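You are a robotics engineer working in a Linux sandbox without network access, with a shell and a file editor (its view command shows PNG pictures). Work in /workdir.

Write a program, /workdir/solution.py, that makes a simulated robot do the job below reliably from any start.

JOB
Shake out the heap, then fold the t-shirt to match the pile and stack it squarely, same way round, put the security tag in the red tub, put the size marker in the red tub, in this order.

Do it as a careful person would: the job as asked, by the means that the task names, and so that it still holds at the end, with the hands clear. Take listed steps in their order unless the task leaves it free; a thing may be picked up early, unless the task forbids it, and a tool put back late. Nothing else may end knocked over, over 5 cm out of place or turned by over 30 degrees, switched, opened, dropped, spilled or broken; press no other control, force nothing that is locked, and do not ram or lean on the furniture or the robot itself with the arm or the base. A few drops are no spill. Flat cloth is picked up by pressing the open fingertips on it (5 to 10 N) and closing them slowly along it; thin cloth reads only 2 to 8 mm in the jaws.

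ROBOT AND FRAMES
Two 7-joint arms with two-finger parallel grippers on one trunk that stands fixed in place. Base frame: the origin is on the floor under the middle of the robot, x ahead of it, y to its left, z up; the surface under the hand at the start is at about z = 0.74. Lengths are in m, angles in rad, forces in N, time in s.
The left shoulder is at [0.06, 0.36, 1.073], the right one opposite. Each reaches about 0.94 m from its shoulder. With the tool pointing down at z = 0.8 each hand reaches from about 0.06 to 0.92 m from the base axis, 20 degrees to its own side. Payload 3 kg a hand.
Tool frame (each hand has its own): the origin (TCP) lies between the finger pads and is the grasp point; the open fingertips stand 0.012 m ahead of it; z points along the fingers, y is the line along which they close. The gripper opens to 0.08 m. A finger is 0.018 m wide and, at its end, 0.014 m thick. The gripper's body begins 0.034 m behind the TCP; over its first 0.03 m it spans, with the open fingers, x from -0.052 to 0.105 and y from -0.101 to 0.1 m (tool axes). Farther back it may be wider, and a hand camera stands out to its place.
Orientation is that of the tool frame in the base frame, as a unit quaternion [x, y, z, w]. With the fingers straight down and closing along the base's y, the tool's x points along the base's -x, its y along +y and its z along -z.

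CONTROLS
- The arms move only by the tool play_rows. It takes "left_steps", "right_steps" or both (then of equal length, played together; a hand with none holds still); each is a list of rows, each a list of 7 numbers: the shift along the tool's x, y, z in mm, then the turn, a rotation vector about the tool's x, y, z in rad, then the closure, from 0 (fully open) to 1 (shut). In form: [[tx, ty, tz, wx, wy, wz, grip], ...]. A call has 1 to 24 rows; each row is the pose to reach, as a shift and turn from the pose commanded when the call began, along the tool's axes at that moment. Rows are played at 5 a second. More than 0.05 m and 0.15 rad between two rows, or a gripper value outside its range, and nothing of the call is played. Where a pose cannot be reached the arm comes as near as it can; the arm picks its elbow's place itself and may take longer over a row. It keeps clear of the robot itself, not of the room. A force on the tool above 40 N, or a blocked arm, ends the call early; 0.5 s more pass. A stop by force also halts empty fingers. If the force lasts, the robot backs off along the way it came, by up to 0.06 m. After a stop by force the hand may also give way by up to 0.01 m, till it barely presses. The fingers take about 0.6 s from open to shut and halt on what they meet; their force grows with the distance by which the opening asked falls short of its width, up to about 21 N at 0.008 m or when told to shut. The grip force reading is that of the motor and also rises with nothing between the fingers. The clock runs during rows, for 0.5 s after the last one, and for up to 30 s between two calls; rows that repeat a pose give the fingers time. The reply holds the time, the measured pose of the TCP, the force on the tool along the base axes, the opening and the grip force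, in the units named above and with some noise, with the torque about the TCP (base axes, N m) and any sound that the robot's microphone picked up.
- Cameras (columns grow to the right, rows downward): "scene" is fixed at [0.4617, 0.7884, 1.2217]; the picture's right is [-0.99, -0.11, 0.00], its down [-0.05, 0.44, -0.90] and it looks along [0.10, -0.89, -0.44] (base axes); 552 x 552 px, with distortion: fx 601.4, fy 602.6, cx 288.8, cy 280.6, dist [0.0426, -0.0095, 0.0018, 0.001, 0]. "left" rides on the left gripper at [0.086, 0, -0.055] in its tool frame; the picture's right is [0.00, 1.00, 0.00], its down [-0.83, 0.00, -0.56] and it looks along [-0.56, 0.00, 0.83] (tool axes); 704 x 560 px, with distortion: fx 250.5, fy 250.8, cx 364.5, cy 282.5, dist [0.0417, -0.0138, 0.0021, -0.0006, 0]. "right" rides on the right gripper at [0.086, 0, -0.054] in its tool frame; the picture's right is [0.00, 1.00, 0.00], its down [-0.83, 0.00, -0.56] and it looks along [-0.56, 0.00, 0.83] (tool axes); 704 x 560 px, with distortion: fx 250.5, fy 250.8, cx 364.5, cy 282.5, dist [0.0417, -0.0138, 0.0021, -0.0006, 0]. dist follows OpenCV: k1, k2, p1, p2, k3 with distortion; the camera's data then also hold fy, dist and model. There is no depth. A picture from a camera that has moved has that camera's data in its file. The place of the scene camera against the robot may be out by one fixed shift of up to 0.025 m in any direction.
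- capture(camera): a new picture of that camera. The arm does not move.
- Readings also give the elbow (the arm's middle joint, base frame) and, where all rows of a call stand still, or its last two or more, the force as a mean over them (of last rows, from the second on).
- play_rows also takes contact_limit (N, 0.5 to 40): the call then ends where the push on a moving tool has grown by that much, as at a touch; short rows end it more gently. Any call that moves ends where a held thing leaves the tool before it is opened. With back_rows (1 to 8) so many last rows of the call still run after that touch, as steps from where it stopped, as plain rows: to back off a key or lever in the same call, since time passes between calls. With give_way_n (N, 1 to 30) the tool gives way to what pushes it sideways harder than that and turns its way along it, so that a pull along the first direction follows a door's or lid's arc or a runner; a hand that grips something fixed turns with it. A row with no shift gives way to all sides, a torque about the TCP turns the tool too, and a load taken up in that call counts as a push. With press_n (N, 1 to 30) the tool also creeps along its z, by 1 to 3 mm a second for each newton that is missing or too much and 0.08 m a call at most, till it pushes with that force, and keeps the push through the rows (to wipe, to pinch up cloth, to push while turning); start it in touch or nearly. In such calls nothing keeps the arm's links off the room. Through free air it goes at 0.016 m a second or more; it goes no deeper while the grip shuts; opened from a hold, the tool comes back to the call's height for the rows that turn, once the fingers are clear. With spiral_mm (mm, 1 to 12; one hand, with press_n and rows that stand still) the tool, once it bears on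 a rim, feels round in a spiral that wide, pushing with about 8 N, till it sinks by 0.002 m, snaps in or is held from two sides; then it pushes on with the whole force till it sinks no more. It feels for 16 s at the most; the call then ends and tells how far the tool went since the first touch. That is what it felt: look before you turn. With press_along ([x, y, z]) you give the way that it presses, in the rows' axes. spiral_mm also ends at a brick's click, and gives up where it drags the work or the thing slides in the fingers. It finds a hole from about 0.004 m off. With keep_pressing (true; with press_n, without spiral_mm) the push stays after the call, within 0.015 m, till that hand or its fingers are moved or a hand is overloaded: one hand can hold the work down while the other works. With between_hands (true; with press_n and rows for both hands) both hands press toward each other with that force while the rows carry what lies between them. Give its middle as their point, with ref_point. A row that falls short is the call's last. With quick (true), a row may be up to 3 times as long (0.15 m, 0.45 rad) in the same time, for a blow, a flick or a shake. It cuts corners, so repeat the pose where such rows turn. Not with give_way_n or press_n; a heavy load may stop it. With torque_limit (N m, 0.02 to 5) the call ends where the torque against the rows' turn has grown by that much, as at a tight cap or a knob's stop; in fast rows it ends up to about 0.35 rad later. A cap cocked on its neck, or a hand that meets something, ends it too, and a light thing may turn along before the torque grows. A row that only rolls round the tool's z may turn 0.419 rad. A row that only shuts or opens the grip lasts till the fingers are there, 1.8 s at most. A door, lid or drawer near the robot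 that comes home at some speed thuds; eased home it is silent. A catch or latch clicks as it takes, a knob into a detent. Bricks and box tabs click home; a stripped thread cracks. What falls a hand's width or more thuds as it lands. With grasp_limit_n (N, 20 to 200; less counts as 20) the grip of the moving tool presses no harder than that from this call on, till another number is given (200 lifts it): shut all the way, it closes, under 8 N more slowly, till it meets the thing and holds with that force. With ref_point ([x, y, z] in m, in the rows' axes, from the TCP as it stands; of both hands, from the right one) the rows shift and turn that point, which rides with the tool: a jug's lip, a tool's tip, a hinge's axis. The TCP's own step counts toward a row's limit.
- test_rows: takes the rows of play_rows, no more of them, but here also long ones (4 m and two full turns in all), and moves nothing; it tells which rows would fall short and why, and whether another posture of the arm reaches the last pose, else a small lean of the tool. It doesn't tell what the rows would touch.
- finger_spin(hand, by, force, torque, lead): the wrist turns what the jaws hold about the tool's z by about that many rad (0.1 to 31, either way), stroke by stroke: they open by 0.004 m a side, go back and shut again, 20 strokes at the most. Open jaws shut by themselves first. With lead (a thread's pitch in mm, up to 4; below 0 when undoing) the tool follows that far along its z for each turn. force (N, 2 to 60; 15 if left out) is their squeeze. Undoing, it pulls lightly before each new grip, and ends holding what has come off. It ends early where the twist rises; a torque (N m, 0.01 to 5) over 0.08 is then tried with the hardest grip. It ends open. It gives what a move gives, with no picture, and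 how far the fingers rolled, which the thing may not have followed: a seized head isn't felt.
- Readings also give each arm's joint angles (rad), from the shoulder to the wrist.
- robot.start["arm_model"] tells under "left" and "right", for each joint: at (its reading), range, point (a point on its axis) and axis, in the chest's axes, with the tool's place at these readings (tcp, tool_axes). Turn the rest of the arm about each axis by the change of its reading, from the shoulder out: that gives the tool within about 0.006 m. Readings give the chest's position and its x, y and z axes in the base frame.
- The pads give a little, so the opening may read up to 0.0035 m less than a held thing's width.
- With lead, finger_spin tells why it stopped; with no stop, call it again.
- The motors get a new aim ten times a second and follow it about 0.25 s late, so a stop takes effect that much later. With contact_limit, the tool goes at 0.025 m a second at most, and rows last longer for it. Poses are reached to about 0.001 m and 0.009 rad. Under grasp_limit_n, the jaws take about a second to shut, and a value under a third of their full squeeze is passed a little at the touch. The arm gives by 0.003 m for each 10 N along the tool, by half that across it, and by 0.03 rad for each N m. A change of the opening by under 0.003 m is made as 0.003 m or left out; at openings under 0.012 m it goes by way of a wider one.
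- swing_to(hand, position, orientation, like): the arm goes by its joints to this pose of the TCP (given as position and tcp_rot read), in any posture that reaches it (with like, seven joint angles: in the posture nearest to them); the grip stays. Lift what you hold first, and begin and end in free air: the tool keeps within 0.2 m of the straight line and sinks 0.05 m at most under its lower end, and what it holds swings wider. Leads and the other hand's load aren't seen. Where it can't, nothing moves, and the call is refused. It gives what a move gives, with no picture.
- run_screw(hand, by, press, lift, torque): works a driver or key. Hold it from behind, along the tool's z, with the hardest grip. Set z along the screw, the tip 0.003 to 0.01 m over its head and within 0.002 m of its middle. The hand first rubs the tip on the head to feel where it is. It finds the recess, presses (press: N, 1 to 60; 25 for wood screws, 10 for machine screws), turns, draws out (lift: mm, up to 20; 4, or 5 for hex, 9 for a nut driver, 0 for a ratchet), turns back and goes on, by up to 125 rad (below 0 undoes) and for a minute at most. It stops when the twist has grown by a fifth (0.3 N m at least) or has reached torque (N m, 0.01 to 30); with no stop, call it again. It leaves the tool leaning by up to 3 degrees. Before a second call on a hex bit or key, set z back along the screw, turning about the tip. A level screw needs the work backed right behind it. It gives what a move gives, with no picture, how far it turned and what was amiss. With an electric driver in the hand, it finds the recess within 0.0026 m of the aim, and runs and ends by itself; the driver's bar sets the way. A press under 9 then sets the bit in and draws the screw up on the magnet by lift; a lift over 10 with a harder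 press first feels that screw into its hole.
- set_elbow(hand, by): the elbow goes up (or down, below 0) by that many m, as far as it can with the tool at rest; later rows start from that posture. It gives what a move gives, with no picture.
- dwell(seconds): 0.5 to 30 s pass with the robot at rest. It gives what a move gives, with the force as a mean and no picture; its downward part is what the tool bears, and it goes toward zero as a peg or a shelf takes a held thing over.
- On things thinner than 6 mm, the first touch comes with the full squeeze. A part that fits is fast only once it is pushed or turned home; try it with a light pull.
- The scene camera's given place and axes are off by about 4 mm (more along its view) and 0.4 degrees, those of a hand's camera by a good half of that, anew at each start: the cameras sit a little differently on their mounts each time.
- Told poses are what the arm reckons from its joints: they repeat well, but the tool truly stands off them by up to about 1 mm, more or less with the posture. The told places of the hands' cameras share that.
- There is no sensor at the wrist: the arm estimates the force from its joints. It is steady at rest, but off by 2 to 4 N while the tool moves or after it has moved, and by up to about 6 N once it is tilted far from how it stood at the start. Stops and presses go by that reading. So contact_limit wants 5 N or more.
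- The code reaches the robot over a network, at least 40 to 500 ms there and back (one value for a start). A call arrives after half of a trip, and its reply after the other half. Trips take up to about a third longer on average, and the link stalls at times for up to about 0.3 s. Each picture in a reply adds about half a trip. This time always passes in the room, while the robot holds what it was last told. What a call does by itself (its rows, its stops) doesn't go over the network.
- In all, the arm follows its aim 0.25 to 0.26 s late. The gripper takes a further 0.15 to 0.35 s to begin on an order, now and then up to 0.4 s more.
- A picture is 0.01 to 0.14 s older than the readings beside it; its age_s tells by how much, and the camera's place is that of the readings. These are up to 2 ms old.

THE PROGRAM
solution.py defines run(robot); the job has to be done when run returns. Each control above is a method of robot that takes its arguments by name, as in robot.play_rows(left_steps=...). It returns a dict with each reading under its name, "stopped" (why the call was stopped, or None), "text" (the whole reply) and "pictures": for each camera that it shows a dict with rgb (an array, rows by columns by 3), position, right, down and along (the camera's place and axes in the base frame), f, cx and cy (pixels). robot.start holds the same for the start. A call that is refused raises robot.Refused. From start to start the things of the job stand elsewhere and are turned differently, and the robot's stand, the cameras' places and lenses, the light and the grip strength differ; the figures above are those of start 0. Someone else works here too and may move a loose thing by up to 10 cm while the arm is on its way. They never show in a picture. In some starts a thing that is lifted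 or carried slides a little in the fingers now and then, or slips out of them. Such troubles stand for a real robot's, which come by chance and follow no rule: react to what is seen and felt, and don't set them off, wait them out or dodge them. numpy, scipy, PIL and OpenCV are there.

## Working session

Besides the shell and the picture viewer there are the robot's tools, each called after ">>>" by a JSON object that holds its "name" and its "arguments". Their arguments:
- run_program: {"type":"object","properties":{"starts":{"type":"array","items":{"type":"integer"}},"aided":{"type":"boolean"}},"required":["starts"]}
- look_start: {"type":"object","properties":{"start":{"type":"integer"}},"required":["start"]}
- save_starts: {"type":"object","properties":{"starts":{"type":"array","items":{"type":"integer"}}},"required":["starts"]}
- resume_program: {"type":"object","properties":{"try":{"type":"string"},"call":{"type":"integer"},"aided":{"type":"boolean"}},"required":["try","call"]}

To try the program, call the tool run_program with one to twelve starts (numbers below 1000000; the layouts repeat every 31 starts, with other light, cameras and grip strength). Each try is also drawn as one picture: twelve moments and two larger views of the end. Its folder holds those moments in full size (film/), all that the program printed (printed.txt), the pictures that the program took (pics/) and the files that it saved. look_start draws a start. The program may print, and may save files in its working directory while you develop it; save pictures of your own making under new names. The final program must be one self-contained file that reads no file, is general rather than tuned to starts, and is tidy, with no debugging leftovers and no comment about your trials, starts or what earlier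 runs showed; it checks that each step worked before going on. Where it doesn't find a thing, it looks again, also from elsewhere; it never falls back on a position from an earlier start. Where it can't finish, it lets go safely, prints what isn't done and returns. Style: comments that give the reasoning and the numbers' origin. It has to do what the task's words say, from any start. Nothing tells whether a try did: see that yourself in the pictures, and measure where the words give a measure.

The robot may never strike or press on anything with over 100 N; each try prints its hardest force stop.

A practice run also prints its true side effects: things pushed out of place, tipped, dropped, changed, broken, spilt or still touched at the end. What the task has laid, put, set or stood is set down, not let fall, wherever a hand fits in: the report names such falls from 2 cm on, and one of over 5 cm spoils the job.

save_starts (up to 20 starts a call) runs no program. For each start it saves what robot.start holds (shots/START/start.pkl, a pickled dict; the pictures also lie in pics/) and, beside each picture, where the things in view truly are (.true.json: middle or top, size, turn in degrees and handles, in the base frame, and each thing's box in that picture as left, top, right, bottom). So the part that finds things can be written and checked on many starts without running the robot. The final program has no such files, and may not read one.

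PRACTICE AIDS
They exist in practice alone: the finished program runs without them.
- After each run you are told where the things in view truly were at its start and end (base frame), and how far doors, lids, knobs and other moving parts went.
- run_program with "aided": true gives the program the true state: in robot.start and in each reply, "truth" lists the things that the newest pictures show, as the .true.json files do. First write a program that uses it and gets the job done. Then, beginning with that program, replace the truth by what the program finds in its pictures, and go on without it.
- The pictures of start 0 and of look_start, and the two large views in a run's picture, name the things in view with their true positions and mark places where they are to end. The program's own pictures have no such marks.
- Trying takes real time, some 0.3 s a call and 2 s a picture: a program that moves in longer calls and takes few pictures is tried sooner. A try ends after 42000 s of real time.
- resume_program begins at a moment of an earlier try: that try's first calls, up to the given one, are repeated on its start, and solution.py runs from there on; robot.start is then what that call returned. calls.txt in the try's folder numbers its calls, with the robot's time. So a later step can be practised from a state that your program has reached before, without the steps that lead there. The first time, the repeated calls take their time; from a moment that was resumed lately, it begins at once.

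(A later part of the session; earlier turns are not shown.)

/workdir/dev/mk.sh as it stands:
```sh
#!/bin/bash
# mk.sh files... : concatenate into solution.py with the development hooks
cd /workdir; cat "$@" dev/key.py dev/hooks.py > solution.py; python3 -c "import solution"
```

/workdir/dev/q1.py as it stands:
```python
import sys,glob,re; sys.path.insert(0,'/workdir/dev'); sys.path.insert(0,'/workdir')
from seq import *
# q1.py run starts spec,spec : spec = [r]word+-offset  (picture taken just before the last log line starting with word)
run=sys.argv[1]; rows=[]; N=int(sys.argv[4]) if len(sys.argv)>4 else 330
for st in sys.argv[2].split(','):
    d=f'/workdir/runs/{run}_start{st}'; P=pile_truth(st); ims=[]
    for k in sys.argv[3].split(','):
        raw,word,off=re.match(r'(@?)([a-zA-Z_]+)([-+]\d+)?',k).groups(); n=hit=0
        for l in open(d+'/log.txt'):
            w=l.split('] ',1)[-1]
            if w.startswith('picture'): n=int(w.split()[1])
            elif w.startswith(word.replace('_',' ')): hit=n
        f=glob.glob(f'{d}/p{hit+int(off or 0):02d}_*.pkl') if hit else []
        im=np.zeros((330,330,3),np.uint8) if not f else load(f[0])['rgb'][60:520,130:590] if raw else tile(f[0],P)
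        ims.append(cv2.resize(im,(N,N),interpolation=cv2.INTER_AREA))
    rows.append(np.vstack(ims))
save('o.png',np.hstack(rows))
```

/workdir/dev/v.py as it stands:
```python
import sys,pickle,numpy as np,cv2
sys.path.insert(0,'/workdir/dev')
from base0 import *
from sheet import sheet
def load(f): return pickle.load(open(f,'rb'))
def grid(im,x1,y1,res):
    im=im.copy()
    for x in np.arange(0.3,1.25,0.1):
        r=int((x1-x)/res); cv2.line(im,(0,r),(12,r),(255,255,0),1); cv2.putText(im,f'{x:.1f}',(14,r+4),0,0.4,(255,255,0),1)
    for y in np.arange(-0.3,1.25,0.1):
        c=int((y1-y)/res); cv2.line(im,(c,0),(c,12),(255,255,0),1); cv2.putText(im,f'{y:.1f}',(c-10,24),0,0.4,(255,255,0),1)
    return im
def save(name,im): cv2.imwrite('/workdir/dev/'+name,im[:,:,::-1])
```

View /workdir/dev/o.png

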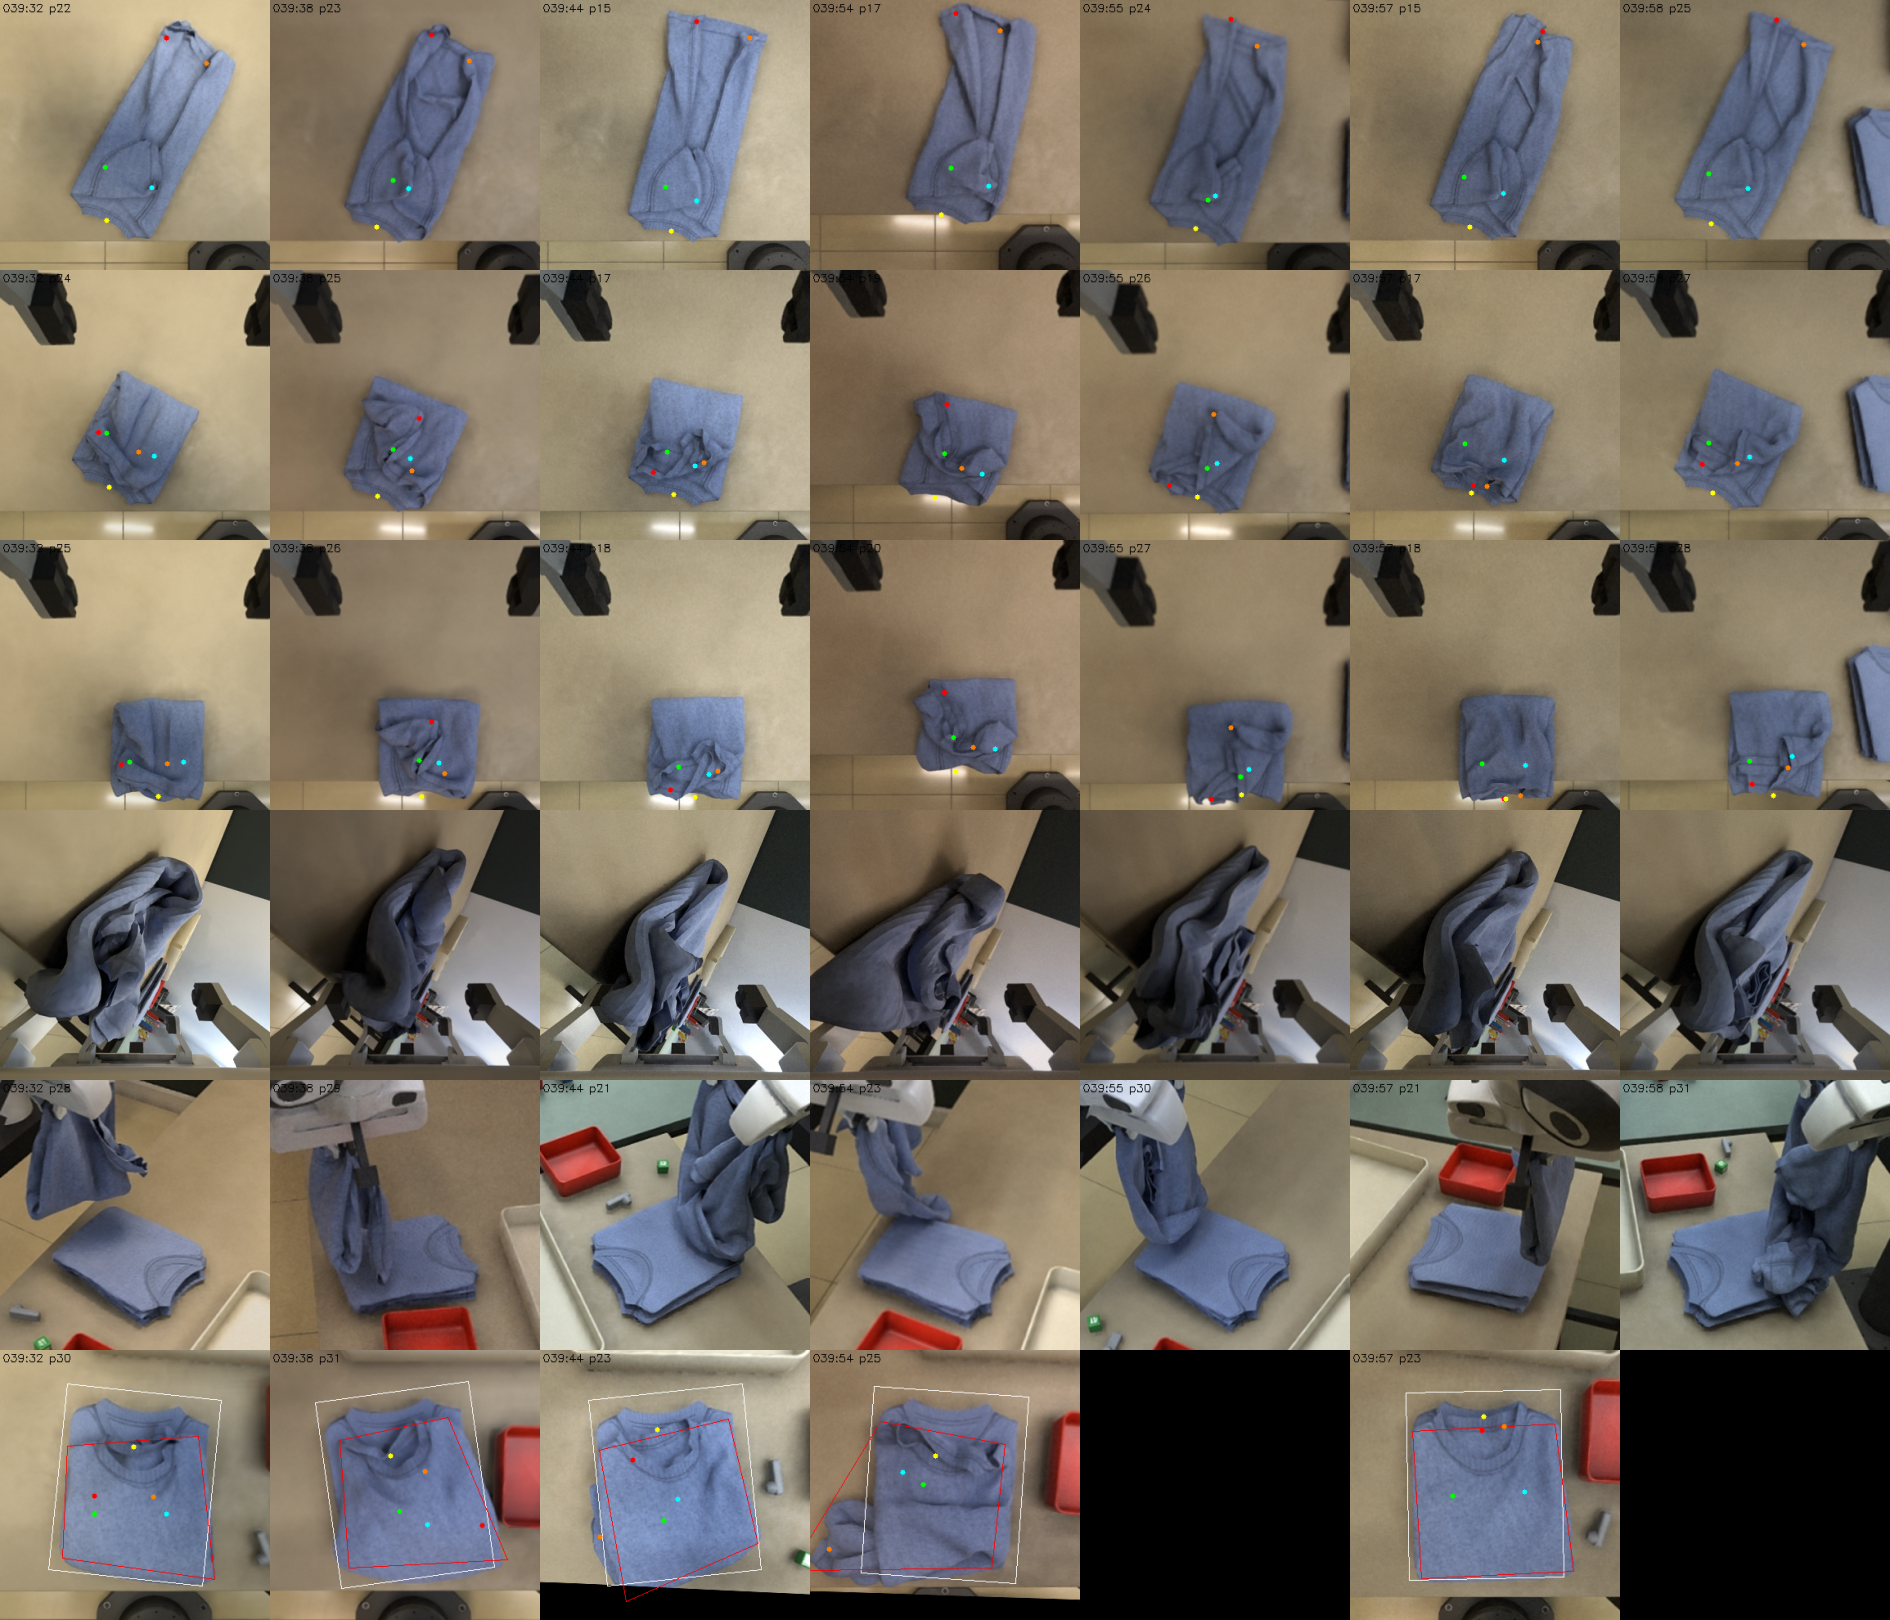

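```bash
cd /workdir; cat dev/tp.py | head -30; python3 dev/tp.py o.png 7 0.0026 039:34:5-11 039:35:5-11 039:45:5-11 039:42:12-14 039:47:13-16 039:55:13-14 039:32:12-13 039:58:5-6 039:57:5-5; python3 -c "
import cv2; print(cv2.imread('dev/o.png').shape)"
```

```text
import sys,glob,re
sys.path.insert(0,'/workdir/dev'); sys.path.insert(0,'/workdir')
from v import load,save,sheet
import numpy as np,cv2,solution as S
# tp.py out cols cell run:start:p-p ...   fixed frame x .36...95, y .1...95
def top(f,cell,centre=(0.64,0.5),half=(0.29,0.36)):
    p=load(f); t=[t for t in (p.get('truth') or []) if t['name']=='blue t-shirt']
    v=S.TopView(p,np.array(centre),half,cell=cell); im=v.rgb.astype(np.uint8).copy()
    def px(q): u=(np.array(q[:2])-v.xy[0,0])/cell; return (int(u[1]),int(u[0]))
    if t:
        for k,q in enumerate(t[0]['own_corners']+[t[0]['neck']]):
            cv2.circle(im,px(q),4,[(255,0,0),(255,128,0),(0,255,0),(0,255,255),(255,255,0)][k],-1 if q[2]<0.8 else 1)
    r=p['state'].get('right_position')
    if r: cv2.drawMarker(im,px(r),(255,0,255),0,10,1)
    im=im[::-1,::-1].copy()
    cv2.putText(im,f.split('/')[-2].split('start')[-1]+' '+f.split('/')[-1][:3]+(f" {t[0]['lies_open']}" if t else ''),(3,14),0,0.45,(0,0,0),1)
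    return im
def files(specs):
    out=[]
    for s in specs:
        run,st,ps=s.split(':')
        for a in st.split(','):
            for p in ps.split(','):
                al=sorted(glob.glob(f'/workdir/runs/{run}_start{a}/p*_*.pkl'))
                if p.startswith('L'): out.append([f for f in al if 'left' in f][-int(p[1:] or 1)]); continue
                lo,hi=(p.split('-')*2)[:2] if '-' not in p else p.split('-')
                out+=[f for f in al if int(lo)<=int(f.split('/')[-1][1:3])<=int(hi)]
    return out
if __name__=='__main__':
    out,cols,cell=sys.argv[1],int(sys.argv[2]),float(sys.argv[3])
(1120, 1939, 3)
```

View /workdir/dev/o.png

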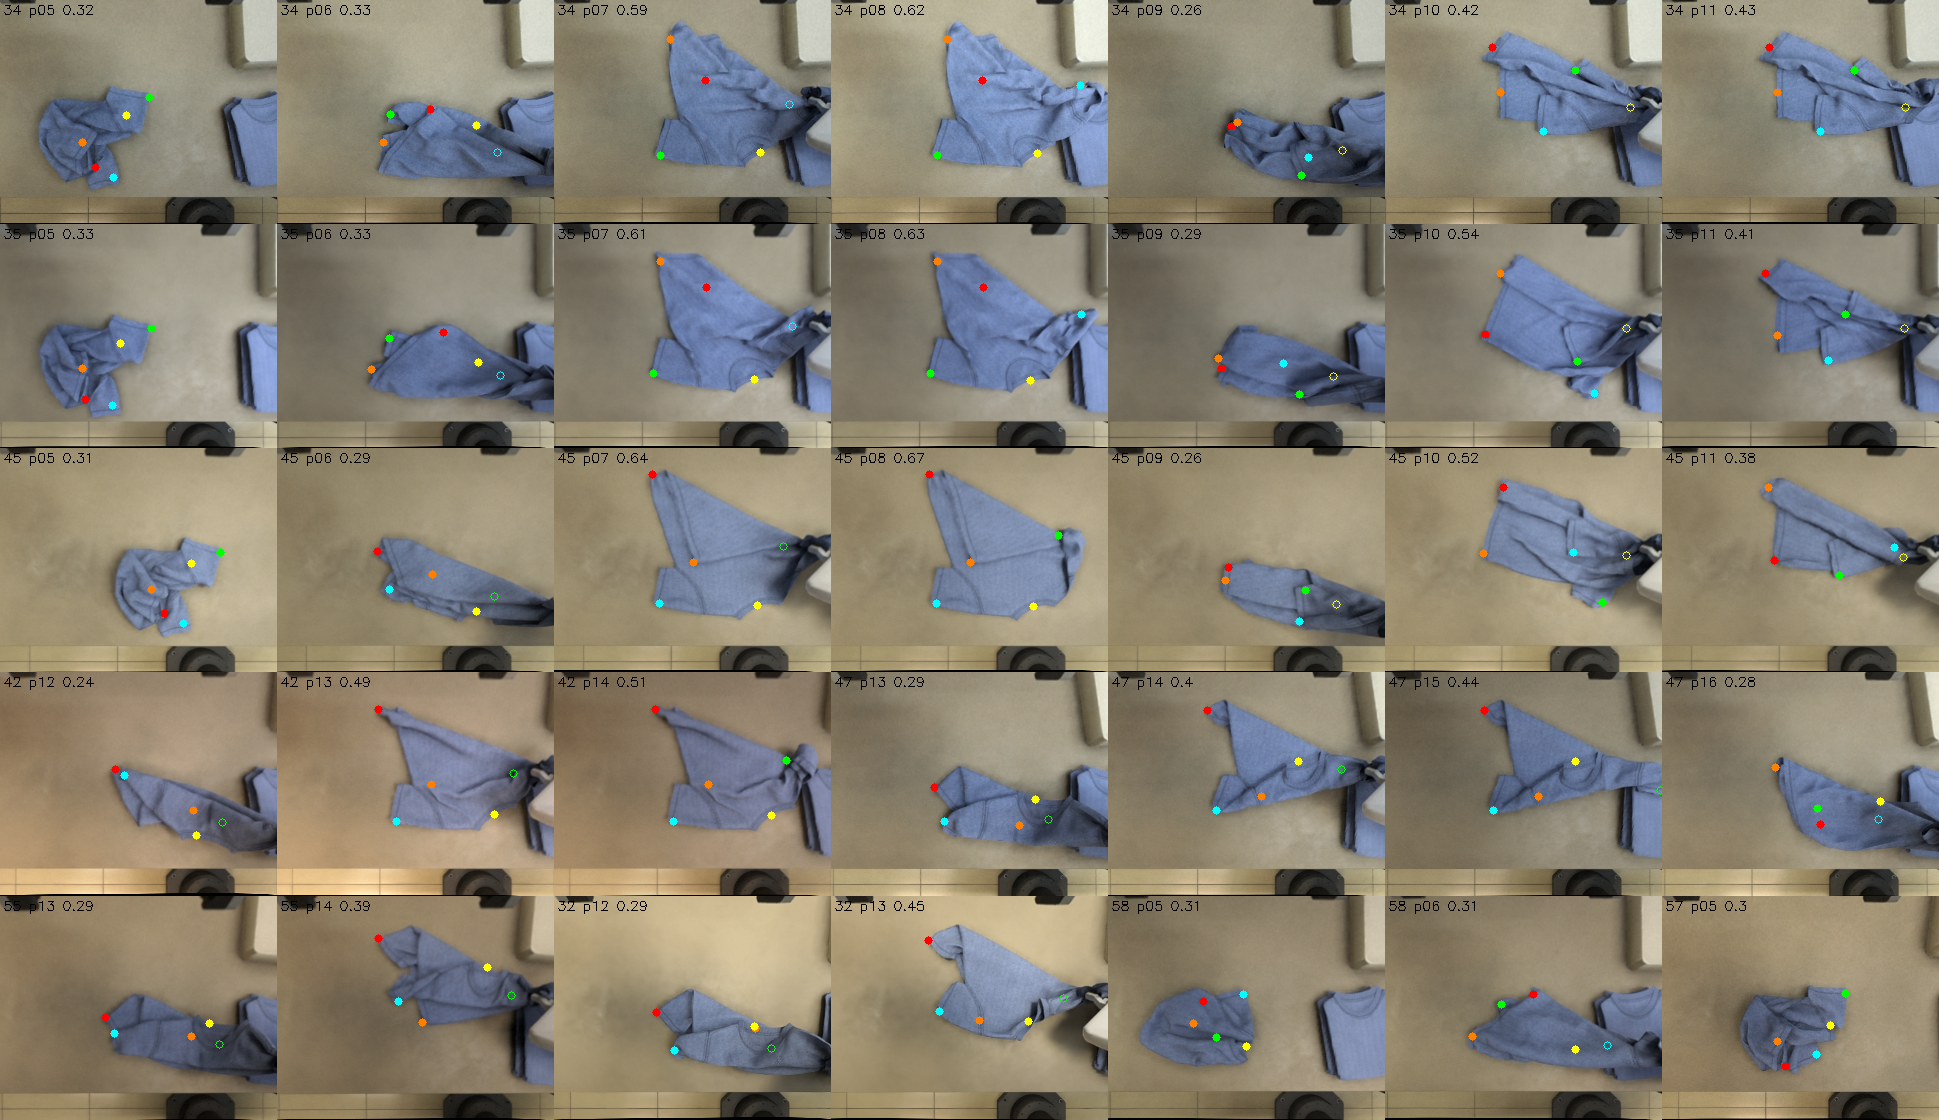

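```bash
cd /workdir; grep -B4 -A1 "reach" runs/039_start58/moves.txt | tail -7 | sed -e 's/gap [0-9.]* F \[[^]]*\]//g' | cut -c1-250; grep -h "reach" runs/039_start*/moves.txt | sed -e 's/.*hand out of reach//' -e 's/row [0-9]*//g' -e 's/short by.*//' | sort | uniq -c; grep " end " runs/039_start57/log.txt | cut -c130-400; python3 - <<'E'
import json,glob
o={}
for k in range(31):
    T=[t for f in glob.glob(f'/workdir/shots/{k}/pics/*.true.json') for t in (lambda j:j if isinstance(j,list) else j.get('things',j))(json.load(open(f))) if t['name']=='blue t-shirt']
    t=T[0]; o.setdefault(t['neck'][0]>t['centre'][0],[]).append(k)
print(o)
E
python3 dev/q1.py 039 57 laid,@stack,end 420;  python3 -c "
import cv2,numpy as np; im=cv2.imread('dev/o.png'); cv2.imwrite('dev/o.png',np.hstack(np.split(im,3)))"
```

```text
184 406.1 {} | l n21 [0.4629, 0.258, 1.0461]  q [-2.154, 0.627, 2.307, 2.63, -0.176, 0.824, -1.04] | r n21 [0.4843, 0.1399, 1.0461]  q [0.379, 0.276, 0.468, 1.878, 0.22, 0.82, -1.07]
186 410.3 {} | l n17 [0.6016, 0.2768, 0.8199]  q [-0.731, 0.602, 0.775, 2.281, -0.18, 0.361, -1.278] | r n17 [0.6241, 0.1586, 0.8202]  q [0.457, 0.96, 0.323, 1.361, 0.087, 0.698, -1.197]
188 411.7 {} | l n1 [0.601, 0.2756, 0.8201]  q [-0.73, 0.6, 0.775, 2.283, -0.18, 0.361, -1.276] | r n1 [0.6231, 0.1577, 0.8196]  q [0.459, 0.953, 0.321, 1.377, 0.084, 0.682, -1.196]
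189 414.2 {} | l n11 [0.6856, 0.2875, 0.8146]  q [-0.613, 0.764, 0.688, 1.962, -0.211, 0.513, -1.285] | r n11 [0.704, 0.1684, 0.8144]  q [0.539, 1.408, 0.291, 0.508, 0.044, 1.105, -1.211]
      ['right hand out of reach, approached as far as the arm can: row 8 (row 8: the arm is stretched; short by 0.004 m and 0.0 rad)']
190 416.0 {} | l n4 [0.6849, 0.2872, 0.9306]  q [-0.742, 0.548, 0.852, 1.979, -0.089, 0.705, -1.299]
      1 , approached as far as the arm can:  (: the arm is stretched; 
96]], 'neck': [0.663, 0.043, 0.794], 'corners': [[0.465, 0.118, 0.803], [0.474, -0.067, 0.786], [0.654, -0.045, 0.809], [0.645, 0.129, 0.8]], 'top_z': 0.828}
{False: [0, 2, 7, 8, 10, 15, 16, 17, 20, 21, 22, 24, 27, 29], True: [1, 3, 4, 5, 6, 9, 11, 12, 13, 14, 18, 19, 23, 25, 26, 28, 30]}
```

View /workdir/dev/o.png

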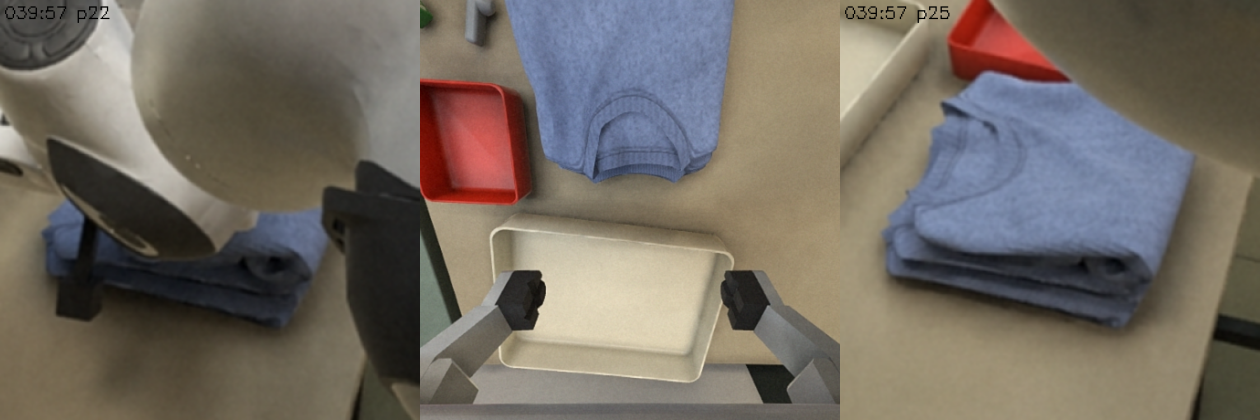

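```bash
cd /workdir && wc -l src/*.py && cat mk.sh
```

```text
  207 src/a_base.py
  226 src/b_vision.py
  617 src/c_job.py
  117 src/d_small.py
   13 src/dry.py
   40 src/x.py
   60 src/z_dev.py
 1280 total
#!/bin/bash
# mk.sh [extra files] : development build
cd /workdir; (cat src/a_base.py src/b_vision.py src/c_job.py; [ -f src/d_small.py ] && cat src/d_small.py; echo; echo "DRY=False; ATTEMPTS=${ATTEMPTS:-2}; CAP=${CAP:-9999}; HARD=${HARD:-9999}; SMALL=${SMALL:-True}; ANYFACE=${ANYFACE:-False}; VARS=dict(${VARS:-[]})"; cat /dev/null "$@" src/z_dev.py) > solution.py; python3 -c "import solution"
```

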